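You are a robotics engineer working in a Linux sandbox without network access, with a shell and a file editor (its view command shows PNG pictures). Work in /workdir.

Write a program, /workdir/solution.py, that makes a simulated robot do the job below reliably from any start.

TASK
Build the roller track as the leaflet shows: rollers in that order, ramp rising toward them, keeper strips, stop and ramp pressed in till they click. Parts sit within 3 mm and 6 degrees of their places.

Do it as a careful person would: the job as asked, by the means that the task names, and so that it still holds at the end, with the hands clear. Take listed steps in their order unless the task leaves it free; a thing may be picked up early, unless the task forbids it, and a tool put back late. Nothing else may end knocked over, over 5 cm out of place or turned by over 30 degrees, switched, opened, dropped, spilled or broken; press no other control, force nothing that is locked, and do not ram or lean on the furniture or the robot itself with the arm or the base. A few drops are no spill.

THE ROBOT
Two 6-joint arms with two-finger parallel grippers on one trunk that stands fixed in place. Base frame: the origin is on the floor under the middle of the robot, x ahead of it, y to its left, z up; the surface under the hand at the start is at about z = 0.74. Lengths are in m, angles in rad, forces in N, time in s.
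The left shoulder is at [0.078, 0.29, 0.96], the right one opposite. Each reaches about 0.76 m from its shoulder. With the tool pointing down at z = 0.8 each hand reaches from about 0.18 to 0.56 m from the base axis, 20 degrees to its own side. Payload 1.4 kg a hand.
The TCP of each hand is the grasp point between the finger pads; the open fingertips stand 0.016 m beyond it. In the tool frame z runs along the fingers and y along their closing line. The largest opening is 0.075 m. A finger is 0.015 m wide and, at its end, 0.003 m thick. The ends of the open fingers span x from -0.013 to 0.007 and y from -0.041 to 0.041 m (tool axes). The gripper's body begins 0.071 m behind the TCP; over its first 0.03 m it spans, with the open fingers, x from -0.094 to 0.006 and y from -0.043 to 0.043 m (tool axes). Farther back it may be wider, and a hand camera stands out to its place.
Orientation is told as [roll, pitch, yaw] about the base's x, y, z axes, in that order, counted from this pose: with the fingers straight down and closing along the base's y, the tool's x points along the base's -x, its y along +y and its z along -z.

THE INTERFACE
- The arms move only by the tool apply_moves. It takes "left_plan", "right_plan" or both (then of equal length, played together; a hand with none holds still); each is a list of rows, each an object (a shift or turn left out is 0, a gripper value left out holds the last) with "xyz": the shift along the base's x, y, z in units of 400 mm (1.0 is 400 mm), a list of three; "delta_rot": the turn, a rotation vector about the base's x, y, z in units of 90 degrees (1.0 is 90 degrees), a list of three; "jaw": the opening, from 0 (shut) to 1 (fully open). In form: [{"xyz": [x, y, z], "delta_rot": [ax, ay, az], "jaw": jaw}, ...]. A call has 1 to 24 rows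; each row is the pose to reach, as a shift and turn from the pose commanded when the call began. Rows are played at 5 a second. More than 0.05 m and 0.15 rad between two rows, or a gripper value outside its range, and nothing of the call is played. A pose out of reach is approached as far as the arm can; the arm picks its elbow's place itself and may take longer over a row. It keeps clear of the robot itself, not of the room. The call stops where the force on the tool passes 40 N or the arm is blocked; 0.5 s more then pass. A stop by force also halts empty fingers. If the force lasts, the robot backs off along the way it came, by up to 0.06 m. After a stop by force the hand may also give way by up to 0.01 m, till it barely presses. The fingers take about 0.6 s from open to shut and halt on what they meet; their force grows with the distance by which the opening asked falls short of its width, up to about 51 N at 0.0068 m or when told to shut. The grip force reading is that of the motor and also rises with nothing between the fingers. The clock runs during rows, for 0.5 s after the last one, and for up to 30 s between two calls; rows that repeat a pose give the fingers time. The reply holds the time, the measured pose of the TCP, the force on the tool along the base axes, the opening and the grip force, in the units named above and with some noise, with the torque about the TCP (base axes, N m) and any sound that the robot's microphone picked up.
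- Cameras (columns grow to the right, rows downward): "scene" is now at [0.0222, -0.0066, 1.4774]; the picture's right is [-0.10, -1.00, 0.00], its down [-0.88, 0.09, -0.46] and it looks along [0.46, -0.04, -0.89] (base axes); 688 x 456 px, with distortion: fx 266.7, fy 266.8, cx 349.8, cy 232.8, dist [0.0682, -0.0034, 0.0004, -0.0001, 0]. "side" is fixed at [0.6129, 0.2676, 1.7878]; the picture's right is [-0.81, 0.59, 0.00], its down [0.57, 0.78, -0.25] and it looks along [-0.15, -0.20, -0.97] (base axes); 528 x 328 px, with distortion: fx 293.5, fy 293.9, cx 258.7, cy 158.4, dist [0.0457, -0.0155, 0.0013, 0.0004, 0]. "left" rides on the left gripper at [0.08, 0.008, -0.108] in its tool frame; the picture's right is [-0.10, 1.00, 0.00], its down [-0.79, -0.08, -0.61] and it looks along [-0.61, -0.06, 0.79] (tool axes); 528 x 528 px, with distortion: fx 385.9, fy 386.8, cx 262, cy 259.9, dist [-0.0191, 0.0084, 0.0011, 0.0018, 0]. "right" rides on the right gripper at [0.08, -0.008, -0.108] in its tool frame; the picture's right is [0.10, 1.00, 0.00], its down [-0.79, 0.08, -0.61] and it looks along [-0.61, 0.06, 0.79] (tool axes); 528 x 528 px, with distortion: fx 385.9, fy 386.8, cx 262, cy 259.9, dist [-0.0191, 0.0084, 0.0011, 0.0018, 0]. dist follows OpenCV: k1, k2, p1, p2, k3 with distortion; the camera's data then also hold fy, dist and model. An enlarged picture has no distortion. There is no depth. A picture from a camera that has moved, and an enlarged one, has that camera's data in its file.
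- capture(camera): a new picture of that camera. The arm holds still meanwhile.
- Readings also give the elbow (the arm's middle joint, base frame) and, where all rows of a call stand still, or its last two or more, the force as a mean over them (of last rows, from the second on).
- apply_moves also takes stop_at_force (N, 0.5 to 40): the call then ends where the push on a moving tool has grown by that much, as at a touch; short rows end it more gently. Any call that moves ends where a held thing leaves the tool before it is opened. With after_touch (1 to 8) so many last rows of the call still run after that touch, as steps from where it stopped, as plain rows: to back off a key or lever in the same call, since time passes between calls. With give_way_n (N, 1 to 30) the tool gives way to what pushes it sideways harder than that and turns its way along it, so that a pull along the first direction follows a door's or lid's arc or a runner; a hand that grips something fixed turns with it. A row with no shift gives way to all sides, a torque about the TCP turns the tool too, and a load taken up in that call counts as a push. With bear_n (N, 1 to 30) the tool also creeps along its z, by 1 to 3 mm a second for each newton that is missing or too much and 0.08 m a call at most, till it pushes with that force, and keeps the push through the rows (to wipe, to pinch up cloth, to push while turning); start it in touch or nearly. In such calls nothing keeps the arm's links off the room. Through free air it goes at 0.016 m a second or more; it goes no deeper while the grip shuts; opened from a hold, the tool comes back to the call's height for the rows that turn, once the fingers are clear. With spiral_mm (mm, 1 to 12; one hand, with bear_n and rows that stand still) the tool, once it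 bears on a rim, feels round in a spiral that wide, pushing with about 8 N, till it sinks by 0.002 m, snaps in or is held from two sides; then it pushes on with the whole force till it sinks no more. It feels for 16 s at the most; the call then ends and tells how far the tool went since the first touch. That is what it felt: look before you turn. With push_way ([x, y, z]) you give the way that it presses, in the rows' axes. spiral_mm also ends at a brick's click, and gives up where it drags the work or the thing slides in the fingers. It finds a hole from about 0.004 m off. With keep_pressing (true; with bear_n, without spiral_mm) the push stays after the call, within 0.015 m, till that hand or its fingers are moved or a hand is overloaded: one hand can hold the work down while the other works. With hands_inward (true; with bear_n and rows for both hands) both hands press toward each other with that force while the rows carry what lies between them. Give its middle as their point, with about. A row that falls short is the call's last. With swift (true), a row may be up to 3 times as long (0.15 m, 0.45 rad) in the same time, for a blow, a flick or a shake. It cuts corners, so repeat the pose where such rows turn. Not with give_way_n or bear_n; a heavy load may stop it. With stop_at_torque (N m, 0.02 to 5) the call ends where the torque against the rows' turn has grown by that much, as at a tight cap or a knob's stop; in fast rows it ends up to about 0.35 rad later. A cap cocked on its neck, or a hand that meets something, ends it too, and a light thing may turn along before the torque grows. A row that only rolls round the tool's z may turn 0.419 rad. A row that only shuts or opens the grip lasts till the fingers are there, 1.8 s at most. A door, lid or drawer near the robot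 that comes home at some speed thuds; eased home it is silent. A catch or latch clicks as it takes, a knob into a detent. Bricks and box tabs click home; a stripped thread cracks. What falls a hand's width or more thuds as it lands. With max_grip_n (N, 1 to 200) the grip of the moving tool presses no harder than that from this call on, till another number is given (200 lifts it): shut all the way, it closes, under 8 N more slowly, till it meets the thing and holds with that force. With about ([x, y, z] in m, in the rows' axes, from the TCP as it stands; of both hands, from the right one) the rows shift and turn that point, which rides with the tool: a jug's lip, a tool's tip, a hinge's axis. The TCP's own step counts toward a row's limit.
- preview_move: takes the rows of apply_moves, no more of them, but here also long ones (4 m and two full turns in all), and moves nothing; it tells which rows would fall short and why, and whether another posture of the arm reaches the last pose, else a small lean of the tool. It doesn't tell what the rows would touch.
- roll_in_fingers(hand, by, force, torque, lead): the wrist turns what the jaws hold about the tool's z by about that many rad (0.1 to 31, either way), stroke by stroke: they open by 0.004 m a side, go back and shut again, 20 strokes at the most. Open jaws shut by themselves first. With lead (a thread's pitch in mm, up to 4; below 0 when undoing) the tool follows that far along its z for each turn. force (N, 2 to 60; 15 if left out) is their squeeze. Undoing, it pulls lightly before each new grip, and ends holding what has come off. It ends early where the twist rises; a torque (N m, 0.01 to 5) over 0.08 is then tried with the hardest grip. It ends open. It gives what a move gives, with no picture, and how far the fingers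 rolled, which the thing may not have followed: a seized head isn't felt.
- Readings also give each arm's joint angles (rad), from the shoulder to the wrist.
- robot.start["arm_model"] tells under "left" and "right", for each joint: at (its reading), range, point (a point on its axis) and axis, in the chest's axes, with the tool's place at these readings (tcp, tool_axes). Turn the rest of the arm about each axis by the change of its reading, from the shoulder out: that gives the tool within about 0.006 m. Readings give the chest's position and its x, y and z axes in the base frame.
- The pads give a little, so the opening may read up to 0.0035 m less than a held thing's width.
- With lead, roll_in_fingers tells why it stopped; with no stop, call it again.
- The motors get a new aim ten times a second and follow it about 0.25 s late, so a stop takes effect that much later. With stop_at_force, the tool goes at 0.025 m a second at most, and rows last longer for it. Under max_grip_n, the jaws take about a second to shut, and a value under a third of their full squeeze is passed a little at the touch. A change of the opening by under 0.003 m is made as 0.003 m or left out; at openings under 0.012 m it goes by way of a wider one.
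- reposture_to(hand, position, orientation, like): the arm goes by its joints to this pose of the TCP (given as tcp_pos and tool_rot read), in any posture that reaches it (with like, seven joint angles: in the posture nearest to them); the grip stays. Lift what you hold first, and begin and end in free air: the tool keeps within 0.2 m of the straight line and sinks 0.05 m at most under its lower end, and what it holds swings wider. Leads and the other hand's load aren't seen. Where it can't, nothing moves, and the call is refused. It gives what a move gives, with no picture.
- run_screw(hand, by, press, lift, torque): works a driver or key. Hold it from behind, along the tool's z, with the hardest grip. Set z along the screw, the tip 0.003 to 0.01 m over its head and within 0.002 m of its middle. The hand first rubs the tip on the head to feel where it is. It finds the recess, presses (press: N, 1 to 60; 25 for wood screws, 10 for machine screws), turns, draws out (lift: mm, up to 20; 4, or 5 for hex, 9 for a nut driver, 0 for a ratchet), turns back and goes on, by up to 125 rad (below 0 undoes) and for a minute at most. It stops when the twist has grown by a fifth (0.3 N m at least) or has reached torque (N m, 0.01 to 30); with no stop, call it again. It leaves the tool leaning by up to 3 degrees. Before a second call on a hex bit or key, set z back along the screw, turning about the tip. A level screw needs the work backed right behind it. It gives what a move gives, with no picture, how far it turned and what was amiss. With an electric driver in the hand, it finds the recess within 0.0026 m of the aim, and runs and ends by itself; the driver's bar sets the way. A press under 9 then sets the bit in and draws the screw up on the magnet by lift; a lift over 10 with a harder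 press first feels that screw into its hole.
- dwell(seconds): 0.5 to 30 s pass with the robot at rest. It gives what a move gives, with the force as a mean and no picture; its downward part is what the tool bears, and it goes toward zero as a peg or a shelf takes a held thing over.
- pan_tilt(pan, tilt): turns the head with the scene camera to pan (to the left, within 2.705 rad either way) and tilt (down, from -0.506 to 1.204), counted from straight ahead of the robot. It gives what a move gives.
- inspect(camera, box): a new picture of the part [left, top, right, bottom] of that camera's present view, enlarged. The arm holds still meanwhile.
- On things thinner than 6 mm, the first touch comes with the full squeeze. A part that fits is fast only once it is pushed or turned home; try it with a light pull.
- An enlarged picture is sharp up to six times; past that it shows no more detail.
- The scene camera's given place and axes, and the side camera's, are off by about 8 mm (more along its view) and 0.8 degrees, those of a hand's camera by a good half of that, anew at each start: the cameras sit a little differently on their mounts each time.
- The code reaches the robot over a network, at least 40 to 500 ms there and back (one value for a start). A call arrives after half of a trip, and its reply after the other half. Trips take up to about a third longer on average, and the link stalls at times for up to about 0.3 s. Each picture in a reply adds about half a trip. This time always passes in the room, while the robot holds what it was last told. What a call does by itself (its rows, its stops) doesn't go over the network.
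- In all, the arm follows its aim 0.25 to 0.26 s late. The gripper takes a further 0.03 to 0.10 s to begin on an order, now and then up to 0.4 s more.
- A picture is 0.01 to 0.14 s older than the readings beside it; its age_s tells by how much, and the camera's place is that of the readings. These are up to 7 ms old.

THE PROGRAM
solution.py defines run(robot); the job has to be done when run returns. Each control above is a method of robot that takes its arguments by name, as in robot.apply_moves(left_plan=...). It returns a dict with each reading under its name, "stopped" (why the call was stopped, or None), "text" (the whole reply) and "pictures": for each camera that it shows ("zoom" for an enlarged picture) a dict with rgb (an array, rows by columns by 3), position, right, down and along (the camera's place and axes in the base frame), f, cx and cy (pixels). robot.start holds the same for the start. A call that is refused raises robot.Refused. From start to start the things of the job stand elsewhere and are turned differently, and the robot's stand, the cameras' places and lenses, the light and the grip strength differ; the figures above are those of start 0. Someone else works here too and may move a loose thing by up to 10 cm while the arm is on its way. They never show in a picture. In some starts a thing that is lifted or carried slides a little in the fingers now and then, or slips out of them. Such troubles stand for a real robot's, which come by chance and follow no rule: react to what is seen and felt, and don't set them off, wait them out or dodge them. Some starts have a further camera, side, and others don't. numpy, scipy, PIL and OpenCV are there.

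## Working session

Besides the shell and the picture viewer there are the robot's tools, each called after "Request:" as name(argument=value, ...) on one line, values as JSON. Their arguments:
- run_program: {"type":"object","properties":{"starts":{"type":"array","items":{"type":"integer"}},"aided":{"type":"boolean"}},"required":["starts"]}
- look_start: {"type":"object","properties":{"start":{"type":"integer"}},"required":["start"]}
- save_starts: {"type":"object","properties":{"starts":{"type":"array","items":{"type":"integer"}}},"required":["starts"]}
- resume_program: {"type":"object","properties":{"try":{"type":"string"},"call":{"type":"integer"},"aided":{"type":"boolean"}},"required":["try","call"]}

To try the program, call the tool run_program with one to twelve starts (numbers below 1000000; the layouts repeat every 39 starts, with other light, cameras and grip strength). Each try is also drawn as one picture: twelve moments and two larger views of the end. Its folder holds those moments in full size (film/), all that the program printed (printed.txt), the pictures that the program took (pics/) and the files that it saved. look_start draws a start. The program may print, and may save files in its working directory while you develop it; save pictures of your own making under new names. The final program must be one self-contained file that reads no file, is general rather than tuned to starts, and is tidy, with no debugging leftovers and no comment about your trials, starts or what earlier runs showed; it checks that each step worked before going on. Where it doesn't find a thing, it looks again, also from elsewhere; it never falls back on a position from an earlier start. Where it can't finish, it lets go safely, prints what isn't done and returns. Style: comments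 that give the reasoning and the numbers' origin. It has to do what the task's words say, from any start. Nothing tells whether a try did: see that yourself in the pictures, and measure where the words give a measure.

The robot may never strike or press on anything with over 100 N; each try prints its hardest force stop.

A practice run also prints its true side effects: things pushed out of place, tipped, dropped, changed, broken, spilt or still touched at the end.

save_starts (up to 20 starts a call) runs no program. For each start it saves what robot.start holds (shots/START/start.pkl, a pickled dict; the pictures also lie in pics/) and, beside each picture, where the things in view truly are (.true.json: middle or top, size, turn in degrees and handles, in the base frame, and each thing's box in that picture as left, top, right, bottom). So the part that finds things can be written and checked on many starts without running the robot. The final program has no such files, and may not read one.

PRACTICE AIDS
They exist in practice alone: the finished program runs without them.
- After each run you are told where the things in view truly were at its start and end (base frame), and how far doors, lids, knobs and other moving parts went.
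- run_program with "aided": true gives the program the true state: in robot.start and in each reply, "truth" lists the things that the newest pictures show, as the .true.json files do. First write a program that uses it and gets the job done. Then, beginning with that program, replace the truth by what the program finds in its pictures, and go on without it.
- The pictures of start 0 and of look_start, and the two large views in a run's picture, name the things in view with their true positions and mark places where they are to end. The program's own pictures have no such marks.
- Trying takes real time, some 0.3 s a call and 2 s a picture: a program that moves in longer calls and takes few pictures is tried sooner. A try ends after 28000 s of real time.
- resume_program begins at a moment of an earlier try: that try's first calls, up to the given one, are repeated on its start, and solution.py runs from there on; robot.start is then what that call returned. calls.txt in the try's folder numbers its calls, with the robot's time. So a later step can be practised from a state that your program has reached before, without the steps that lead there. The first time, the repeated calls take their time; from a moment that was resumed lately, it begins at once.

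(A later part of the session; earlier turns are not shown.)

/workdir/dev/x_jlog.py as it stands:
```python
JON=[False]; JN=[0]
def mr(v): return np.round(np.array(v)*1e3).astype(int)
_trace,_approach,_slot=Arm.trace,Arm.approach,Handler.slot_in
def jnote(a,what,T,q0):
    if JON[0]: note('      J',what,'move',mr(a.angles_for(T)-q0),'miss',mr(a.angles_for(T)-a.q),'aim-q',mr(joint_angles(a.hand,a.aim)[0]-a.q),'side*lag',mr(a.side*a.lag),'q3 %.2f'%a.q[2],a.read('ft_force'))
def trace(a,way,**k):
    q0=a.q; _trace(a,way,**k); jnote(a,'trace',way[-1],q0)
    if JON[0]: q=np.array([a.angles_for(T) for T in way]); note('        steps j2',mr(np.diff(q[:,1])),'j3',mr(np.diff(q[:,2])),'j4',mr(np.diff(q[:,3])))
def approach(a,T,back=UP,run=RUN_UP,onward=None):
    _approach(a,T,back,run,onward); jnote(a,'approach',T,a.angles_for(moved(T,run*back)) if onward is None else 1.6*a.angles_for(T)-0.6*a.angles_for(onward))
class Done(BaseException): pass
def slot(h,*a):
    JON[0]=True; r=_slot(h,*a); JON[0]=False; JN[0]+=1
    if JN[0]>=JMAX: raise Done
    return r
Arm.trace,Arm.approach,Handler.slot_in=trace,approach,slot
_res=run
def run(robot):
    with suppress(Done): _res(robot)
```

View /tmp/m.png

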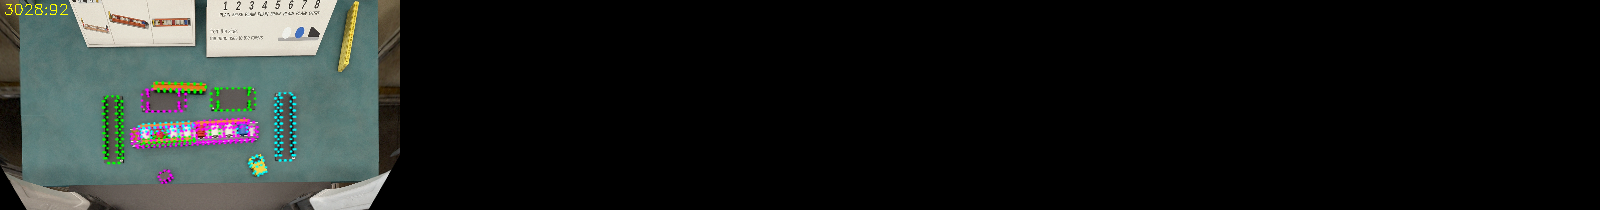

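```bash
cd /workdir; cat src/40_things.py src/45_survey.py
```

```text
# ---------------------------------------------------------------- the things on the bench

def resting(shape, down):
    """Pose of a shape that lies on the plane z = 0 with its direction `down` downward, centred."""
    down = unit(down)
    axis = np.cross(down, -UP)
    R = rot(unit(axis) * np.arccos(-down[2])) if norm(axis) > 1e-6 else rot_x(np.pi * (down[2] > 0))
    P = shape.hull @ R.T
    return pose(R, -np.r_[(P.min(0) + P.max(0))[:2] / 2, P[:, 2].min()])


class Kind:
    """downs: the directions in the part's frame that can point down when it rests.
    twins: the turns that leave it looking the same."""

    def __init__(self, name, shape, paints, downs=((0, 0, -1),), twins=(np.eye(4),)):
        self.name, self.shape, self.paints, self.twins = name, shape, paints, twins
        self.rests = [resting(shape, d) for d in downs]
        self.middle = (shape.hull.min(0) + shape.hull.max(0)) / 2
        self.skin = shape.skin(0.003)
        self.round = shape is ROLLER


# A fallen roller lies flat, or propped up on something, or askew on its axle's end (4 mm over 14 mm).
TUMBLES = [rot_z(yaw * DEG) @ rot_x(tilt * DEG) for tilt, step in ((0, 30), (28, 30), (52, 60), (74, 60))
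           for yaw in range(0, 360 if tilt else 180, step)]
HALF_TURN = pose(rot_z(np.pi))
EITHER_WAY = (np.eye(4), HALF_TURN)
SPINS = [way @ pose(rot_y(a * DEG)) for way in EITHER_WAY for a in range(-40, 41, 10)]
ROLLERS = {paints[0]: Kind(paints[0] + " roller", ROLLER, paints, twins=SPINS)
           for paints in (["blue"], ["red"], ["white", "shaded white"])}
# A lying strip rests on its head's side and its web's edge: 4 mm over 30 mm.
KEEPER = Kind("keeper strip", STRIP, ["orange"], [(0, 0, -1), (0, -30, -4), (0, 0, 1)], EITHER_WAY)
CARTON_STOP = Kind("stop", STOP, ["yellow", "black"], [(0, 0, -1), (1, 0, 0.03), (0, 1, -0.1), (0, 0, 1)], EITHER_WAY)
ENTRY_RAMP = Kind("ramp", RAMP, ["black"], [(0, 0, -1), (-1, 0, 0), (1, 0, 0), (0, 1, 0), (0, -1, 0), (11.3, 0, 29.2)])
TRACK = Kind("channel", CHANNEL, ["white"])
ROLLER_RACK = Kind("rack", RACK, ["black"])
STRIP_HOLDER = Kind("holder", HOLDER, ["black"])


class Thing:
    """A thing and its pose in the base frame. seat: its place in the channel's frame, once there.
    fast: it has been pressed home."""

    def __init__(self, kind, T, score=0.0):
        self.kind, self.shape, self.T, self.score = kind, kind.shape, T, score
        self.seat, self.fast = None, False
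        self.seen_near = False  # a hand's camera has seen it well in this pose
        self.trail = []  # the poses that it was dragged from and toward

    @property
    def middle(self):
        return apply(self.T, self.kind.middle)

    def lies_at(self, T):
        """Whether it has that pose, as far as one picture can tell."""
        if self.kind.round:
            return norm(self.middle - T[:3, 3]) < 0.004 and norm(np.cross(self.T[:3, 1], T[:3, 1])) < 6 * DEG
        return (norm(self.middle - apply(T, self.kind.middle)) < 0.006
                and min(apart(self.T, T @ twin)[1] for twin in self.kind.twins) < 8 * DEG)


def notch(colour, k):
    return ROLLERS[colour], shift(NOTCHES[k] * MM, 0, 25 * MM)


# The leaflet's steps: the kinds of parts with their seats. The notches count from the stop's end.
STEPS = [[notch("blue", 7), notch("red", 1), notch("red", 4)],
         [notch("white", k) for k in (0, 2, 3, 5, 6)],
         [(KEEPER, shift(x * MM, y * MM, 3 * MM)) for x in (-103, 103) for y in (-28, 28)],
         [(CARTON_STOP, shift(-225 * MM, 0, 3 * MM))],
         [(ENTRY_RAMP, shift(222 * MM, 0, 3 * MM))]]
PLACES = sum(STEPS, [])


def hiders_in(pic, things, margin=0.5 * MM):
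    back = inv(pic.at)
    return [(t.shape, back @ t.T, margin) for t in things]


def unhidden(pic, C, hiders):
    """Those of the points C (camera's frame) that show in the picture."""
    C = C[(C[:, 2] > 0.03) & pic.inside(pic.project(C), 1)]
    for other, at, margin in hiders:
        back = inv(at)
        C = C[~other.hides(apply(back, C), back[:3, 3], margin + 0.5 * MM)]
    return C


def painted(pic, kind, T, hiders):
    """The share of what shows of a part at T (camera's frame) that has its colour, and how much shows."""
    P = kind.skin[::3]
    P = P[~kind.shape.hides(P, inv(T)[:3, 3], -0.3 * MM)]
    C = unhidden(pic, apply(T, P), hiders)
    if len(C) < 8:
        return 0.0, 0.0
    u = pic.project(C)
    u = np.round(u + unit(pic.project(apply(T, kind.middle)) - u) * 1.5).astype(int).clip(0, pic.size - 1)
    hit = np.any([pic.paint(p)[u[:, 1], u[:, 0]] for p in kind.paints], axis=0)
    return float(hit.mean()), len(C) / len(P)


DRUM = np.array([rot_y(a * DEG) @ [0.018, y * MM, 0] for a in range(0, 360, 8) for y in range(-14, 15, 2)])


def sleek(pic, kind, T, hiders):
    """From 0 to 1, how well a white roller stands out. The white channel has lines and streaks enough for a
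    roller's outline almost anywhere; but there the outline is faint in places, or other edges cross the drum."""
    if kind is not ROLLERS["white"]:
        return 1.0
    P = DRUM[(unit(DRUM * [1, 0, 1]) * unit(inv(T)[:3, 3] - DRUM)).sum(1) > 0.6]
    drum = unhidden(pic, apply(T, P), [(shape, at, margin + 2.5 * MM) for shape, at, margin in hiders])
    rim = apply(T, outline(pic, ROLLER, T, hiders)[0])
    crossed = pic.detail(drum) > 0.9
    faint = pic.detail(rim) < 0.3
    return float(np.exp(-2.5 * (crossed.sum() + 1) / (len(drum) + 10) - 1.5 * faint.sum() / (len(rim) + 1)))


def play(kind, T, shift_sd, turn_sd, axes=np.eye(3), pivot=None):
    """Spread for a part at T that may be off along and about `axes`, turning about its middle or the pivot."""
    frame = pose(T[:3, :3].T @ axes, kind.middle if pivot is None else apply(inv(T), pivot))
    spread = adjoint(frame) * np.r_[np.broadcast_to(shift_sd, 3), np.broadcast_to(turn_sd, 3)]
    if kind.round:
        spread[4] = 0  # a roller's spin doesn't show
    return spread


def silhouette(pic, shape, T, canvas, value=1):
    """Paint a shape at T (base frame) into a canvas of the picture's size."""
    for V in shape.corners:
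        u = np.round(pic.pixels(apply(T, V)) * 8).astype(np.int32)
        cv2.fillConvexPoly(canvas, cv2.convexHull(u), value, shift=3)
    return canvas


def cradles(things):
    """The poses in which racks and channel can hold a roller."""
    seats = {ROLLER_RACK: RACK_SEATS, TRACK: [(x, 0, 25) for x in NOTCHES]}
    return [t.T @ shift(*np.multiply(p, MM)) for t in things for p in seats.get(t.kind, ())]


def upright(T):
    """A roller's pose with the spin that brings its z axis highest; its grasps count from there."""
    return T @ pose(rot_y(np.arctan2(T[2, 0], T[2, 2])))


def overlap(P, things):
    """How deep each set of points P (..., n, 3) reaches into the things."""
    depth = np.zeros(P.shape[:-2])
    for t in things:
        Q = apply(inv(t.T), P)
        near = np.all((Q > t.shape.hull.min(0)) & (Q < t.shape.hull.max(0)), axis=-1)
        gaps = np.zeros(near.shape)
        gaps[near] = t.shape.gap(Q[near])
        depth = np.maximum(depth, -gaps.min(-1))
    return depth


def grounded(kind, T, eye, others):
    """One picture tells little of distance: slides the part along the line of sight to the lowest place where
    it lies on the mat or on the other things. Gives that pose, and by how much it is still against nature."""
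    middle = apply(T, kind.middle)
    ray = (eye - middle) / (eye - middle)[2]
    if kind.round:
        for seat in cradles(others):
            off = middle + ray * (seat[2, 3] - middle[2]) - seat[:3, 3]
            if norm(off) < 0.006 and abs(T[:3, 1] @ seat[:3, 1]) > 0.98:
                return seat, 0.0
    if kind is KEEPER and T[2, 2] > 0.97:
        for slot in [t.T @ pose(rot_z(np.pi / 2), (x * MM, 0, 4 * MM))
                     for t in others if t.kind is STRIP_HOLDER for x in HOLDER_SLOTS]:
            along, across, _ = apply(inv(slot), T[:3, 3] + ray * (slot[2, 3] - T[2, 3]))
            if abs(across) < 0.004 and abs(along) < 0.035 and abs(T[:3, 0] @ slot[:3, 1]) < 0.05:
                return slot @ shift(along, 0, 0), 0.0
    P = apply(T, kind.skin)
    lifts = TABLE - P[:, 2].min() + np.arange(0, 0.05, 0.001)
    depth = overlap(P[::2] + lifts[:, None, None] * ray, others)
    # An overlap of 1 mm is within the error of the poses. A strip can't hang in the air at both ends for long.
    k = np.argmin(lifts + 15 * np.maximum(depth - MM, 0) + 2 * depth)
    return moved(T, ray * lifts[k]), 4 * max(depth[k] - 0.002, 0) + 0.5 * (lifts[k] - lifts[0])

# ---------------------------------------------------------------- the view from above

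VIEW_X, VIEW_Y = (0.10, 0.92), (-0.78, 0.78)  # the bench, as far as it matters to the arms
COARSE = 4  # mm to a pixel in the first search for things


def top_view(pictures):
    """Joins pictures from one place into one that looks straight down, 1 mm to a pixel."""
    eye = pictures[0].at[:3, 3]
    axes = np.array([[0.0, -1, 0], [-1, 0, 0], [0, 0, -1]])
    f, cx, cy = (eye[2] - TABLE) / MM, (VIEW_Y[1] - eye[1]) / MM, (VIEW_X[1] - eye[0]) / MM
    size = (round(np.ptp(VIEW_Y) / MM), round(np.ptp(VIEW_X) / MM))
    total, weights = 0, 1e-9
    for pic in pictures:
        K = np.array([[pic.f[0], 0, pic.c[0]], [0, pic.f[1], pic.c[1]], [0, 0, 1]])
        H = K @ pic.at[:3, :3].T @ axes @ np.linalg.inv([[f, 0, cx], [0, f, cy], [0, 0, 1]])
        x, y = [np.minimum(np.arange(n), np.arange(n)[::-1]).clip(0, 25) / 25 for n in pic.size]
        rgb, weight = pic.rgb, np.outer(y, x).astype(np.float32)
        if pic.dist is not None:  # the whole view only fills in where no enlarged one lies
            rgb, weight = cv2.undistort(rgb, K, pic.dist), weight * 1e-3
        rgb, weight = [cv2.warpPerspective(a, H, size, flags=cv2.WARP_INVERSE_MAP | how)
                       for a, how in ((rgb, cv2.INTER_CUBIC), (weight, cv2.INTER_LINEAR))]
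        total, weights = total + rgb * weight[..., None], weights + weight[..., None]
    return Picture({"rgb": (total / weights + 0.5).astype(np.uint8), "f": f, "cx": cx, "cy": cy, "position": eye,
                    "right": axes[0], "down": axes[1], "along": axes[2]})


def disc(width):
    return cv2.getStructuringElement(cv2.MORPH_ELLIPSE, (width, width))


def bench_area(view):
    """Mask of the open mat, and the outline of what stands at its far side (the two cards)."""
    mat = cv2.morphologyEx(view.paint("mat").astype(np.uint8), cv2.MORPH_OPEN, disc(9))
    outer = max(cv2.findContours(mat, cv2.RETR_EXTERNAL, cv2.CHAIN_APPROX_SIMPLE)[0], key=cv2.contourArea)
    area = cv2.fillConvexPoly(np.zeros_like(mat), cv2.convexHull(outer), 1)
    paper = cv2.morphologyEx(view.paint("white").astype(np.uint8), cv2.MORPH_OPEN, disc(7))
    cards = []
    for c in cv2.findContours(paper, cv2.RETR_EXTERNAL, cv2.CHAIN_APPROX_SIMPLE)[0]:
        _, top, width, _ = cv2.boundingRect(c)
        if top < 10 and width > 100:  # they reach out of the view at the top
            cards.append(cv2.convexHull(c)[:, 0])
            cv2.fillConvexPoly(area, cards[-1], 0)
    return cv2.erode(area, disc(7)), cards


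def best_boxes(weight, length, width, count, step):
    """Middles (pixels) and headings of the boxes of that size (mm) with the highest mean weight."""
    small = cv2.resize(weight.astype(np.float32), None, fx=1 / COARSE, fy=1 / COARSE, interpolation=cv2.INTER_AREA)
    r = int(np.hypot(length, width) / 2 / COARSE) + 1
    down, right = np.mgrid[-r:r + 1, -r:r + 1] * COARSE
    yaws = np.arange(0, np.pi, step)
    scores = []
    for a in yaws:
        along, across = down * np.cos(a) + right * np.sin(a), right * np.cos(a) - down * np.sin(a)
        kernel = np.prod([np.clip((n / 2 - np.abs(d)) / COARSE + 0.5, 0, 1)
                          for n, d in ((length, along), (width, across))], axis=0)
        kernel = (kernel / kernel.sum()).astype(np.float32)
        scores.append(cv2.filter2D(small, -1, kernel, borderType=cv2.BORDER_CONSTANT))
    best, which = np.max(scores, axis=0), np.argmax(scores, axis=0)
    found = []
    for _ in range(count):
        row, col = np.unravel_index(best.argmax(), best.shape)
        if best[row, col] > 0.15:
            found.append(((np.array([col, row]) + 0.5) * COARSE - 0.5, yaws[which[row, col]], best[row, col]))
        cv2.circle(best, (int(col), int(row)), int(0.8 * min(length, 60) / COARSE), 0, -1)
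    return found


def cover(view, things, grow):
    mask = np.zeros(view.rgb.shape[:2], np.uint8)
    for t in things:
        silhouette(view, t.shape, t.T, mask)
    return cv2.dilate(mask, disc(2 * grow + 1)) > 0


def at_first(kind):
    """A fixture's shape before the work begins."""
    return FULL_RACK if kind is ROLLER_RACK else kind.shape


def find_fixture(view, kind, weight):
    """A big flat thing (channel, rack or holder) where the weight is highest, with its fit."""
    length, width, height = np.ptp(kind.shape.hull, axis=0)
    fits = []
    for u, yaw, _ in best_boxes(weight, length / MM, width / MM, 2, 2.5 * DEG if kind is TRACK else 5 * DEG):
        p = view.ground(u, TABLE + height / 3)[0]
        for a in (yaw, yaw + np.pi)[:2 if kind is TRACK else 1]:
            T = pose(rot_z(a), [p[0], p[1], TABLE])
            spread = np.diag([0.008, 0.006, 0, 0, 0, 0.03])
            # The camera's place is off by some 10 mm along its view, and by 0.8 degrees.
            spread[:3, 2] = T[:3, :3].T @ unit(p - view.at[:3, 3]) * 0.012
            spread[3, 3] = spread[4, 4] = 0.8 * DEG
            fit = fit_shape(view, at_first(kind), inv(view.at) @ T, spread)
            merit = fit.share
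            if kind is TRACK:  # the yellow label lies at the stop's end
                label = np.round(view.project(apply(fit.T, box(-195, -85, 2, 13, 3, 3) * MM))).astype(np.int32)
                patch = cv2.fillConvexPoly(np.zeros(weight.shape, np.uint8), cv2.convexHull(label), 1) > 0
                merit += 0.3 * view.paint("yellow")[patch].sum() / max(patch.sum(), 1)
            fits.append((merit, fit))
    fit = max(fits, key=lambda f: f[0], default=(0, None))[1]
    return fit if fit and fit.share > 0.3 else None


def level_camera(view, fits):
    """The camera's height and lean that put all these fitted things flat on the mat."""
    at = view.at
    for _ in range(2):
        H, g = np.diag(np.array([0.012, 0.8 * DEG, 0.8 * DEG]) ** -2), np.zeros(3)
        about = shift(*at[:3, 3])
        for fit in fits:
            T = at @ fit.T
            flat = pose(rot_z(heading(T[:3, 0])), [T[0, 3], T[1, 3], TABLE])
            # Floor of the error: a model that is 0.3 % too big looks 2 mm too near.
            doubt = np.linalg.inv(fit.info + np.eye(6))[2:5, 2:5] + np.diag([0.001, 0.1 * DEG, 0.1 * DEG]) ** 2
            J = adjoint(inv(flat) @ about)[2:5, 2:5]
            H += J.T @ np.linalg.solve(doubt, J)
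            g -= J.T @ np.linalg.solve(doubt, log_pose(inv(flat) @ T)[2:5])
        at = about @ motion(np.r_[0, 0, np.linalg.solve(H, g), 0]) @ inv(about) @ at
    return at


def find_fixtures(view, area):
    """Channel, racks and holders; sets the view's camera right on the way."""
    def share(*names):
        return np.any([view.paint(n) for n in names], axis=0) & (area > 0)

    mat, orange = view.paint("mat"), share("orange")
    weights = {TRACK: share("white") + 0.6 * share("yellow") + 0.3 * share("black") - 0.5 * mat,
               ROLLER_RACK: share("black", "red", "blue") + 0.8 * share("white") + 0.3 * orange - 1.0 * mat,
               STRIP_HOLDER: share("black") + 0.5 * orange - 1.0 * mat}
    found = []
    for kind in (TRACK, ROLLER_RACK, ROLLER_RACK, STRIP_HOLDER, STRIP_HOLDER):
        taken = cover(view, [Thing(k, view.at @ f.T) for k, f in found], 5)
        fit = find_fixture(view, kind, np.where(taken, -1, weights[kind]))
        if fit:
            found.append((kind, fit))
    view.at = level_camera(view, [fit for _, fit in found])
    things = []
    for kind, fit in found:
        T = view.at @ fit.T
        p = view.ground(view.project(fit.T[:3, 3]), TABLE)[0]
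        T = inv(view.at) @ pose(rot_z(heading(T[:3, 0])), p)
        fit = fit_shape(view, at_first(kind), T, np.diag([0.0015, 0.0015, 0, 0, 0, 0.005]))
        things.append(Thing(kind, view.at @ fit.T, fit.share))
    return things


def find_channel_again(view, area, shape, was, fixed):
    """The pose of the channel, whose shape includes its parts: where it was, else anywhere. Or None."""
    weight = ((area > 0) & ~cover(view, fixed, 2)) * (1.0 - 1.5 * view.paint("mat"))
    guesses = [was]
    for u, yaw, _ in best_boxes(weight, 480, 68, 3, 2.5 * DEG):
        # Both ends look alike once the label is covered; a push doesn't turn it half round.
        yaw += np.pi * (np.cos(yaw - heading(was[:3, 0])) < 0)
        guesses.append(pose(rot_z(yaw), view.ground(u, TABLE + 0.012)[0] - 0.012 * UP))
    fits = [fit_shape(view, shape, inv(view.at) @ T, np.diag([0.008, 0.006, 0, 0, 0, 0.03])) for T in guesses]
    fit = max(fits, key=lambda f: f.share)
    note(" channel again", np.round([f.share for f in fits], 2), mmdeg(inv(was) @ view.at @ fit.T))
    return view.at @ fit.T if fit.share > 0.35 else None


def judge(pic, kind, fit, hiders, mask=None):
    """How well a fit explains the picture, from 0 to 1: by its edges, by its colour, and by
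    how little of the mask (the colour that is still unexplained) lies right round it."""
    colour = painted(pic, kind, fit.T, hiders)[0]
    if kind.round:  # of two outlines that fit, the longer one explains more
        return fit.share ** 1.5 * colour ** 0.5 * sleek(pic, kind, fit.T, hiders) * min(fit.seen / 160, 1.2) ** 0.3
    score = fit.share * colour ** 2 - 0.002 * fit.strain
    if mask is not None:
        u = pic.project(apply(fit.T, kind.shape.hull))
        ring = np.zeros(mask.shape, np.uint8)
        for width, value in ((9, 1), (4, 0)):
            cv2.polylines(ring, [cv2.convexHull(np.round(u).astype(np.int32))], True, value, width)
        inside = silhouette(pic, kind.shape, pic.at @ fit.T, np.zeros_like(ring))
        score *= 1 - mask[ring > inside].mean() if (ring > inside).any() else 0
    return score


def stances(view, kind, u, yaw, mask, keep):
    """The ways to lie, round the pixel u, whose silhouettes best match the mask."""
    r = int(np.ptp(kind.shape.hull, axis=0).max() / MM * 0.75) + 12
    origin = np.round(u).astype(int) - r
    patch = cv2.getRectSubPix(mask.astype(np.float32), (2 * r + 1, 2 * r + 1), tuple((origin + r).astype(float)))
    patch = cv2.resize(patch, None, fx=0.5, fy=0.5, interpolation=cv2.INTER_AREA)
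    yaws = yaw + np.array([0, np.pi]) if kind is KEEPER else np.arange(0, 360, 10) * DEG
    ranked = []
    for rest in kind.rests:
        high = apply(rest, kind.middle)[2]
        for a in yaws:
            T = pose(rot_z(a), view.ground(u, TABLE + high)[0] - high * UP) @ rest
            outline_px = (view.pixels(apply(T, kind.shape.hull)) - origin) / 2 - 5
            shape = np.zeros(np.array(patch.shape) - 10, np.uint8)
            cv2.fillConvexPoly(shape, cv2.convexHull(np.round(outline_px * 8).astype(np.int32)), 1, shift=3)
            rim = cv2.dilate(shape, disc(5)) - shape
            match = cv2.matchTemplate(patch, (shape - 0.5 * rim).astype(np.float32), cv2.TM_CCORR)
            _, top, _, (col, row) = cv2.minMaxLoc(match)
            # Pixels of the colour that are explained count for, those claimed without it against.
            ranked.append((2 * top - shape.sum(), moved(T, np.array([5 - row, 5 - col, 0]) * 2 * MM)))
    ranked.sort(key=lambda s: -s[0])
    best = []
    for _, T in ranked:
        if len(best) < keep and all(apart(T, other)[1] > 25 * DEG for other in best):
            best.append(T)
    return best


def find_cradled(view, kind, known):
    """The best match for a roller in the free seats of racks and channel, or None."""
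    found = []
    hiders = hiders_in(view, known, -1 * MM)
    for seat in cradles(known):
        T = inv(view.at) @ seat
        free = all(norm(t.middle - seat[:3, 3]) > 0.02 for t in known if t.kind.round)
        if free and painted(view, kind, T, hiders)[0] > 0.6:
            fit = fit_shape(view, kind.shape, T, play(kind, seat, [0.0015, 0.0015, 0], 0.01), hiders)
            found.append(Thing(kind, seat, judge(view, kind, fit, hiders)))
    return max((t for t in found if t.score > 0.35), key=lambda t: t.score, default=None)


def find_fallen(view, kind, mask, known):
    """The best match for a roller that lies anyhow, or None. In the channel only its edges betray a white one."""
    places = [(view.ground(u, TABLE + 0.025)[0], (5, 5, 0), rot_z(0))
              for u, _, _ in best_boxes(mask, 38, 38, 2, 30 * DEG)]
    for channel in [t for t in known if t.kind is TRACK and "white" in kind.paints]:
        places += [(apply(channel.T, [x, 0, 0.028]), (13, 4, 0), channel.T[:3, :3])
                   for x in np.arange(-0.2, 0.21, 0.04)]
    best = Thing(kind, None, 0.3)
    for middle, leeway, axes in places:
        near = [t for t in known if t.shape.gap(apply(inv(t.T), middle[None]))[0] < 0.06]
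        if best.score > 0.75 or any(t.kind.round and norm(t.middle - middle) < 0.015 for t in near):
            continue
        hiders = hiders_in(view, near, -1 * MM)
        fits = [fit_shape(view, kind.shape, inv(view.at) @ T,
                          play(kind, T, np.multiply(leeway, MM), 8 * DEG, axes), hiders, 2)
                for T in [pose(axes @ R, middle) for R in TUMBLES]]
        for fit in sorted(fits, key=lambda fit: -judge(view, kind, fit, hiders))[:4]:
            T = grounded(kind, upright(view.at @ fit.T), view.at[:3, 3], near)[0]
            fit = fit_shape(view, kind.shape, inv(view.at) @ T, play(kind, T, [0.001, 0.001, 0], 2 * DEG), hiders, 2)
            score = judge(view, kind, fit, hiders) - 2 * (T[2, 3] - TABLE - 0.025)  # most fall all the way
            if score > best.score and all(norm(t.middle - T[:3, 3]) > 0.03 for t in near if t.kind.round):
                best = Thing(kind, T, score)
    return None if best.T is None else best


def find_part(view, kind, mask, known):
    """The best match for a part among the pixels of the mask, or None."""
    length, width = {KEEPER: (200, 30), CARTON_STOP: (55, 45)}.get(kind, (38, 38))
    eye, best = view.at[:3, 3], Thing(kind, None, 0.2)
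    for k, (u, yaw, weight) in enumerate(best_boxes(mask, length, width, 3, 3 * DEG if kind is KEEPER else 30 * DEG)):
        if k and (best.score > 0.5 or weight < 0.4):
            break
        near = [t for t in known if t.shape.gap(apply(inv(t.T), view.ground(u, TABLE + 0.02)))[0] < length * MM]
        props = [t for t in near if t.kind is not STRIP_HOLDER]
        # A strip may lie half hidden behind them; there the colour counts neither for it nor against it.
        hidden = 0.45 * cover(view, props, 1) * (kind is KEEPER)
        hiders, ways = hiders_in(view, near, -1 * MM), stances(view, kind, u, yaw, np.maximum(mask, hidden), 8)
        # Next to other things it may lie on them, tipped; and a fallen strip may be propped up at one end.
        tips = [(0.1, 0)] + [(1.0, 0)] * bool(near)
        if kind is KEEPER and overlap(apply(ways[0], kind.skin[::2]), props) > 0:
            tips += [(1.3, pitch) for pitch in (-17, -12, -7, 7, 12, 17)]
        for way, (loose, pitch) in product(ways, tips):
            axes, middle = rot_z(heading(way[:3, 0])), apply(way, kind.middle)
            T = pose(rot(axes[:, 1] * pitch * DEG), middle) @ shift(*-middle) @ way
            T = grounded(kind, T, eye, near)[0] if pitch else T
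            turns = np.array([6, 1.5, 0] if kind is KEEPER else [7, 7, 0]) * loose + [0, 0, 3]
            spread = play(kind, T, [0.004, 0.004, 0], turns * DEG, axes)
            fit = fit_shape(view, kind.shape, inv(view.at) @ T, spread, hiders, keep=2)
            lain, flaw = grounded(kind, view.at @ fit.T, eye, near)
            fit = fit_shape(view, kind.shape, inv(view.at) @ lain, spread * [0.4, 0.4, 0, 0.2, 0.2, 0.2], hiders, 2)
            # In doubt, the plain way to lie is the likelier one.
            score = judge(view, kind, fit, hiders, mask) - 0.03 * loose - 0.1 * (lain[2, 2] < -0.5) - 5 * flaw
            if score > best.score:
                best = Thing(kind, view.at @ fit.T, score)
    return None if best.T is None else best


def find_as_before(view, part, known, mask=None):
    """How well a part matches the picture where it is thought to be."""
    hiders = hiders_in(view, [t for t in known if t is not part], -1 * MM)
    spread = play(part.kind, part.T, [0.0015, 0.0015, 0], 0.7 * DEG)
    return judge(view, part.kind, fit_shape(view, part.shape, inv(view.at) @ part.T, spread, hiders), hiders, mask)


def unexplained(view, area, kind, things, anywhere):
    """Mask of the kind's colour, without what the known things account for. The channel has a yellow
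    label, and shadows and grooves are dark; so stop and ramp are looked for on other things only at need."""
    alike = [t for t in things if kind.paints[0] in t.kind.paints]
    if not anywhere and kind in (CARTON_STOP, ENTRY_RAMP):
        alike = [t for t in things if kind is ENTRY_RAMP or t.kind is TRACK]
    mask = view.paint(kind.paints[0]) & ~cover(view, alike, 1)
    if kind is KEEPER:  # one may reach a little beyond the free mat
        area = cv2.dilate(area, np.ones((21, 1)), iterations=3)
    mask = (mask & (area > 0)).astype(np.uint8)
    if anywhere:
        mask = cv2.morphologyEx(mask, cv2.MORPH_OPEN, disc(7 if kind is CARTON_STOP else 13))
    if kind is CARTON_STOP:  # its pad belongs to it; the folding rule is yellow too, but far longer
        mask = cv2.morphologyEx(mask, cv2.MORPH_CLOSE, disc(23))
        for blob in cv2.findContours(mask, cv2.RETR_EXTERNAL, cv2.CHAIN_APPROX_SIMPLE)[0]:
            if max(cv2.minAreaRect(blob)[1]) > 125 and not anywhere:
                cv2.drawContours(mask, [blob], 0, 0, cv2.FILLED)
    return mask > 0


def find_parts(view, area, kinds, known, before=()):
    """Looks for one part of each of the kinds listed, outside of the known things. A part of `before`
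    that still lies as it did keeps its pose; if that stems from a close look, only a good match overrules it."""
    found = []
    for kind in kinds:
        things = known + found
        mask = unexplained(view, area, kind, things, False)
        part = find_cradled(view, kind, things) if kind.round else find_part(view, kind, mask, things)
        if kind.round and (part is None or part.score < 0.62):
            other = find_fallen(view, kind, mask, things)
            part = other if other and other.score > (part.score + 0.05 if part else 0) else part
        # Stop and ramp can have fallen on the channel only once their turn has come.
        due = any(t.kind is KEEPER and t.seat is not None for t in known)
        if due and kind in (CARTON_STOP, ENTRY_RAMP) and (part is None or part.score < 0.4):
            upon = cover(view, [t for t in things if t.kind is TRACK], 50).astype(np.uint8)
            other = find_part(view, kind, unexplained(view, area & upon, kind, things, True), things)
            part = other if other and other.score > (part.score if part else 0.25) else part
        for old in before:
            if old.kind is kind and old not in found and (part is None or norm(old.middle - part.middle) < 0.04):
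                old.score = find_as_before(view, old, things, mask)
                if max(old.score, 0.55 * old.seen_near) > (part.score - 0.06 if part else 0.35):
                    part = old
            if old.kind is kind and part and norm(old.middle - part.middle) < 0.1:
                part.trail = old.trail or part.trail
        if part:
            found.append(part)
    return found
```

```bash
cd /workdir; cat dev/x_inject.py; cat dev/res.sh; cat dev/x_run.py; cat src/50_terrain.py
```

```text
_play=Arm.play; INJ=dict(n=0,rng=None,most=4,p=0.16)
def _inj(arm,aims,jaw=None,may_stop=False,**o):
    if INJ['rng'] is None: INJ['rng']=np.random.default_rng(int(abs(arm.link.robot.start['left_tcp_pos'][0])*1e5)+7)
    rng=INJ['rng']; import inspect as _i; callers=[f.function for f in _i.stack()[1:5]]
    if arm.held and jaw is None and 'travel' in callers and len(aims)>4 and 'put_away' not in callers and INJ['n']<INJ['most'] and rng.random()<INJ['p']:
        INJ['n']+=1; k=int(rng.integers(1,len(aims)))
        _play(arm,aims[:k]); note('INJECT',arm.held.kind.name,np.round(arm.T[:3,3],3))
        _play(arm,[arm.aim]*2,min(arm.gap+0.03,FULL_GAP)); arm.link.call('dwell',seconds=0.5); _play(arm,[arm.aim]*3,0.0)
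        raise Trouble('injected: the held thing left the tool')
    return _play(arm,aims,jaw,may_stop,**o)
Arm.play=_inj
#!/bin/bash
# res.sh runs/NNN_startS tag : build a resume program
cd /workdir; echo "CP='/workdir/$1/cp_$2.pkl'" > /tmp/cp.py; dev/build.sh dev/dbg.py /tmp/cp.py dev/x_res.py; grep "CHECKPOINT $2" $1/notes.txt
_run=run
def run(robot):
    t0=time.time(); c=Counter(robot)
    try: _run(c)
    except Exception: note(traceback.format_exc()); print('CRASH')
    finally: print('troubles',sum(n.startswith('TROUBLE') for n in NOTES),'real %.0f cpu %.0f'%(time.time()-t0,time.process_time())); dump()


# ---------------------------------------------------------------- room to move

GRID = (round(np.ptp(VIEW_X) / MM), round(np.ptp(VIEW_Y) / MM))  # rows and columns, 1 mm each
MARGINS = np.array([0, 1, 2, 3, 5, 8]) * MM
TALL = 0.3  # the cards' and the folding rule's height


def cell(P):
    """Row and column of the height maps for points of the base frame."""
    return tuple(np.clip(((limits[1] - P[..., k]) / MM + 0.5).astype(np.int32), 0, GRID[k] - 1)
                 for k, limits in enumerate((VIEW_X, VIEW_Y)))


def raise_to(heights, shape, T):
    """Raises a height map to the top of a shape."""
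    for V, E in zip(shape.corners, shape.planes):
        V, N = apply(T, V), E[:, :3] @ T[:3, :3].T
        d = E[:, 3] - N @ T[:3, 3]
        rows, cols = cell(V)
        r0, c0 = rows.min(), cols.min()
        patch = heights[r0:rows.max() + 1, c0:cols.max() + 1]
        corners = np.c_[cols - c0, rows - r0].astype(np.int32)
        r, c = np.nonzero(cv2.fillConvexPoly(np.zeros(patch.shape, np.uint8), cv2.convexHull(corners), 1))
        xy = np.c_[VIEW_X[1] - (r + r0) * MM, VIEW_Y[1] - (c + c0) * MM]
        roof = N[:, 2] > 0.2
        top = np.min(-(xy @ N[roof, :2].T + d[roof]) / N[roof, 2], axis=1, initial=V[:, 2].max())
        patch[r, c] = np.maximum(patch[r, c], top)
    return heights


def on_grid(view, image):
    """An image that goes with a view from above, laid on the grid of the height maps."""
    u = np.array([[0, 0], [800, 0], [0, 800], [800, 800]], np.float32)
    cells = (np.array([VIEW_Y[1], VIEW_X[1]]) - view.ground(u, TABLE)[:, 1::-1]) / MM
    warp = cv2.getPerspectiveTransform(u, cells.astype(np.float32))
    return cv2.warpPerspective(image.astype(np.float32), warp, GRID[::-1], flags=cv2.INTER_NEAREST)


def tall_things(view, area, cards, things):
    """Height map of the cards, which lean back, and of whatever else stands on the far half of the mat."""
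    paper = np.zeros_like(area)
    for card in cards:
        cv2.fillConvexPoly(paper, card, 1)
    other = cv2.morphologyEx((area & ~view.paint("mat") & ~cover(view, things, 8)).astype(np.uint8),
                             cv2.MORPH_OPEN, disc(7))
    other[round((VIEW_X[1] - 0.45) / MM):] = 0
    heights = np.maximum(other * TALL, np.minimum(4 * MM * cv2.distanceTransform(paper, cv2.DIST_L2, 3), TALL))
    heights = on_grid(view, heights)
    return np.where(heights > 0, heights + TABLE, 0).astype(np.float32)


def inland_of(mat):
    """The least and the greatest x and y at which a part that slips out of the fingers would stay on the mat."""
    rows, cols = [np.flatnonzero(count >= count.max() / 2) for count in (mat.sum(1), mat.sum(0))]
    return np.array([[VIEW_X[1] - rows[-1] * MM + 0.1, VIEW_Y[1] - cols[-1] * MM + 0.1],
                     [VIEW_X[1], VIEW_Y[1] - cols[0] * MM - 0.1]])


class Terrain:
    """Heights of what is on the mat, grown by each of the MARGINS. A hand that is clear of a
    height map is clear of it on the whole way straight down, too."""

    def __init__(self, tall, inland, things):
        self.inland, heights = inland, tall.copy()
        for t in things:
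            raise_to(heights, t.shape, t.T)
        self.maps = np.empty(GRID + MARGINS.shape, np.float32)
        for k, margin in enumerate(MARGINS.tolist()):
            self.maps[..., k] = cv2.dilate(heights, disc(2 * round(margin / MM) + 1)) + 0.6 * margin

    def room(self, P):
        """How many of the MARGINS each point keeps."""
        return (P[..., 2:] > self.maps[cell(P)]).sum(-1)

    def shortfall(self, P):
        """How far points must rise to be clear of the mat and of things, by the widest margin."""
        return float(np.max(np.maximum(self.maps[cell(P) + (-1,)], TABLE) - P[..., 2]))

    def overhang(self, P):
        """How much too near the mat's edge each point is."""
        return np.abs(P[..., :2] - np.clip(P[..., :2], *self.inland)).max(-1)


def split_gripper():
    """The +y finger, from its pad's plane, and the hand without its fingers."""
    shut = make_gripper(0.0)
    rest, finger = Shape(), Shape()
    for V in shut.corners:
        (finger if V[:, 1].min() >= 0 else rest if V[:, 1].max() > 0 else Shape()).solid(V / MM)
    return finger.done(), rest.done()


ONE_FINGER, PALM = split_gripper()
FINE, ROUGH, BODY_POINTS = ONE_FINGER.skin(0.002), ONE_FINGER.skin(0.006), PALM.skin(0.012)
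FINGER_POINTS = np.vstack([FINE[FINE[:, 2] > 0.004], ROUGH[ROUGH[:, 2] <= 0.004]])  # dense near the tip


def finger_points(gap):
    one = FINGER_POINTS + np.multiply.outer(np.asarray(gap) / 2, [0, 1, 0])[..., None, :]
    return np.concatenate([one, one * [1, -1, 1]], -2)


def hand_points(gap):
    return np.vstack([finger_points(gap), BODY_POINTS])
```

```bash
cd /workdir; cat dev/resm.sh; cat dev/x_resm.py 2>/dev/null; cat dev/sub.py; cat dev/t_strips_reg.py; sed -n 570,590p runs/055_start3028/calls.txt | cut -c1-120
```

```text
#!/bin/bash
# resm.sh tag stop_after dirs... : one resume build for several tries
cd /workdir; tag=$1; echo "STOP_AFTER=$2; JMAX=999; CPS=[" > /tmp/cp.py; shift; shift
for d in "$@"; do l=$(grep "CHECKPOINT $tag" $d/notes.txt | head -1); echo "('/workdir/$d/cp_$tag.pkl',$(echo $l | awk '{print $6}'))," >> /tmp/cp.py; echo $d $l; done; echo "]" >> /tmp/cp.py
dev/build.sh dev/dbg.py /tmp/cp.py dev/x_multi.py dev/x_jlog.py
def sub(f,a,b,n=1):
    f=f if f.startswith('/') else __import__('glob').glob('/workdir/src/'+f+'*')[0] if f[0].isdigit() else '/workdir/'+f
    s=open(f).read(); assert a in s,(f,a); open(f,'w').write(s.replace(a,b) if n==0 else s.replace(a,b,n))
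def between(f,a,b,new):
    f=__import__('glob').glob('/workdir/src/'+f+'*')[0]
    s=open(f).read(); i=s.index(a); j=s.index(b,i) if b else len(s); open(f,'w').write(s[:i]+new+s[j:])
# strips found in kept overviews, old against new search
exec(open('/workdir/dev/at.py').read())
s=open('/workdir/dev/old/clean_b.py').read(); new=find_part
exec(s[s.index('def find_part('):s.index('def find_as_before')]); old=find_part
for d in sys.argv[1:]:
    L,S=logof(d); views=[i for i,l in enumerate(L) if l['tag']=='view' and 'state' in l]; last=None; n=0
    for i in views:
        b,l=at(d,i); loose=[p for p in b.parts if p.kind is KEEPER and p.seat is None and p in b.things]
        key=np.round([p.middle for p in loose],2).tolist(),len(b.seated)>7
        if not loose or key==last or n>4: continue
        last=key; n+=1; v=unkeep(l); res=[]
        for find_part in (old,new): res.append(find_parts(v,b.area,[KEEPER]*len(loose),b.fixtures+b.seated))
        if len(res[0])!=len(res[1]): print(d,i,'counts',len(res[0]),len(res[1]))
        for p in res[0]:
            q=min(res[1],key=lambda q:norm(q.middle-p.middle)); turn=min(apart(p.T,q.T@t)[1] for t in KEEPER.twins)/DEG
            if norm(q.middle-p.middle)>0.002 or turn>4:
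                t=min((t for t in l['truth'] if 'keeper' in t['name']),key=lambda t:norm(p.middle-t['centre']))
                print(d[-8:],i,'old %.2f'%p.score,np.round((p.middle-t['centre'])*1e3),'tilt %.0f'%(np.arccos(p.T[2,2])/DEG),'new %.2f'%q.score,np.round((q.middle-t['centre'])*1e3),'tilt %.0f'%(np.arccos(q.T[2,2])/DEG),'true',t['tilt'],flush=True)
    print(d[-8:],n,'views',flush=True)
570 1088.7 s apply_moves
571 1088.9 s capture
572 1090.8 s apply_moves
573 1092.6 s apply_moves
574 1093.9 s apply_moves
575 1095.8 s apply_moves
576 1096.9 s apply_moves
577 1101.6 s apply_moves
578 1103.1 s apply_moves
579 1104.0 s reposture_to
580 1104.2 s capture
581 1104.5 s inspect
582 1104.7 s inspect
583 1105.0 s inspect
584 1105.2 s inspect
585 1105.5 s inspect
586 1105.7 s inspect
587 1106.0 s inspect
588 1112.5 s capture
589 1112.7 s inspect
590 1113.0 s inspect
```

```bash
cd /workdir; cat dev/x_res.py; cat dev/dbg.py; ls dev
```

```text
def run(robot):
    t0=time.time(); job=Job(robot); job.bench=restore(robot,CP); job.handler=Handler(job.bench)
    try: job.work(); job.leave(); print([k.name for k,_ in job.undone()])
    except Exception: note(traceback.format_exc()); print('CRASH')
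    finally: print('troubles',sum(n.startswith('TROUBLE') for n in NOTES),'real %.0f cpu %.0f'%(time.time()-t0,time.process_time())); dump()
import pickle,traceback,time
np.set_printoptions(precision=4,suppress=True,linewidth=200)
LOG=[]; NOTES=[]; HOOK={}; CNT=[None]
KINDS={k.name:k for k in list(ROLLERS.values())+[KEEPER,CARTON_STOP,ENTRY_RAMP,TRACK,ROLLER_RACK,STRIP_HOLDER]}
def note(*a):
    NOTES.append(' '.join(str(x) for x in a)); open('notes.txt','a').write(NOTES[-1]+'\n')
def keep(tag,pic,arm=None,**k):
    if tag not in('cal',): note('   #%d'%len(LOG),tag,'call',CNT[0] and CNT[0].n)
    LOG.append(dict(tag=tag,rgb=cv2.imencode('.png',pic.rgb)[1],f=pic.f,c=pic.c,dist=pic.dist,at=pic.at,gap=arm and arm.gap,mount=arm and arm.mount,state=state(),hand=arm and arm.hand,truth=CNT[0] and CNT[0].truth,**k))
def dump(**k): pickle.dump(dict(log=LOG,**k),open('log.pkl','wb'))
def mmdeg(T): return np.round(log_pose(T)*([1e3]*3+[1/DEG]*3),1)
def describe(k,i):
    g=k if isinstance(k,Grasps) else GRASPS[k.shape]; H=g.held[i]; A=g.at[i]
    return 'w%.0f tip%s dir%s lean%.0f'%(g.width[i]*1e3,np.round(apply(H,[0,0,TIP])*1e3).astype(int),np.round(H[:3,2],2),apart(A,H)[1]/DEG)
class Counter:
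    def __init__(s,robot,n=0): s.r=robot; s.n=n; s.start=robot.start; s.Refused=robot.Refused; s.truth=None; CNT[0]=s
    def __getattr__(s,name):
        def f(**k):
            s.n+=1; r=getattr(s.r,name)(**k); s.truth=r.get('truth',s.truth)
            extra=[l for l in r.get('text','').split('\n') if name not in('capture','inspect') and not l.startswith(('time_s','left_','right_','chest','head ')) and l.strip()]
            extra=[l for l in extra if not l.startswith(('Played','truth')) and 'joints allow' not in l and not l.startswith('stops so far')]
            if extra: note('   >>',s.n,name,' | '.join(extra)[:300])
            return r
        return f
def checkpoint(b,tag):
    b.link.call('dwell',seconds=0.5); n=CNT[0].n
    pk=lambda t:(t.kind.name,t.T,t.score,{k:v for k,v in t.__dict__.items() if k not in('kind','shape','T','score')})
    S=dict(n=n,arms=[dict({k:v for k,v in a.__dict__.items() if k not in('link','held')},held=b.parts.index(a.held) if a.held else None) for a in b.arms],
           fixtures=[pk(t) for t in b.fixtures],parts=[pk(t) for t in b.parts],rest={k:v for k,v in b.__dict__.items() if k not in('link','arms','fixtures','parts')})
    import gzip; pickle.dump(S,gzip.open('cp_%s.pkl'%tag,'wb',1)); note('CHECKPOINT',tag,'call',n,'t',b.link.last['time_s'])
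def restore(robot,f):
    import gzip; S=pickle.load(gzip.open(f,'rb')); b=Bench(Counter(robot,S['n'])); b.__dict__.update(S['rest']); b.inland=inland_of(b.mat)
    def un(t): x=Thing(KINDS[t[0]],t[1],t[2]); x.__dict__.update(t[3]); return x
    b.fixtures=[un(t) for t in S['fixtures']]; b.parts=[un(t) for t in S['parts']]
    for a,d in zip(b.arms,S['arms']): a.__dict__.update(d); a.lag=LAG.copy(); a.held=None if d['held'] is None else b.parts[d['held']]
    return b
def truth(name,near=None):
    T=[t for t in CNT[0].truth or [] if name in t['name']]
    if near is not None and T: T=[min(T,key=lambda t:norm(np.subtract(t['centre'],near)))]
    return [(t['centre'],t['yaw'],t['tilt']) for t in T]
_init=Bench.__init__
def _bi(b,robot): _init(b,robot); HOOK['b']=b
Bench.__init__=_bi
def state():
    b=HOOK.get('b')
    return b and dict(fixtures=[(t.kind.name,t.T) for t in b.fixtures],parts=[(t.kind.name,t.T,t.seat) for t in b.parts],
        arms=[dict(T=a.T,gap=a.gap,mount=a.mount,held=b.parts.index(a.held) if a.held in b.parts else None,grip=a.grip,meant=a.meant,width=a.width) for a in b.arms])
at.py
base0.py
build.sh
cal.pkl
ch.pkl
ctx.sh
dbg.py
drags.py
e1.py
e2.py
e3.py
e4.py
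e5.py
ef.py
ends.py
errmodel.py
f_bench.py
f_finger.py
f_parts.py
f_rack.py
final.py
fitdim.py
grasps.py
kin0.py
layouts.py
lib.py
mont.py
multi.py
offline.py
old
picks.py
res.sh
resj.sh
resm.sh
show.py
sinks.py
slides.py
strips.py
sub.py
sum.sh
summ.py
t.py
t_body.py
t_body2.py
t_body3.py
t_cream.py
t_drags.py
t_drop.py
t_dropped.py
t_dropped2.py
t_edge.py
t_fallen.py
t_fallen2.py
t_fp.py
t_held.py
t_job.py
t_lay.py
t_meet.py
t_meet2.py
t_meet3.py
t_off.py
t_paint.py
t_paint2.py
t_pick.py
t_plan.py
t_rollers.py
t_sleek.py
t_stop.py
t_strips_reg.py
t_survey.py
t_top.py
t_views.py
t_wall.py
walls.py
walls2.py
x_1.py
x_10.py
x_2.py
x_3.py
x_4.py
x_5.py
x_6.py
x_7.py
x_8.py
x_9.py
x_cal.py
x_drop0.py
x_inject.py
x_jlog.py
x_multi.py
x_res.py
x_run.py
```

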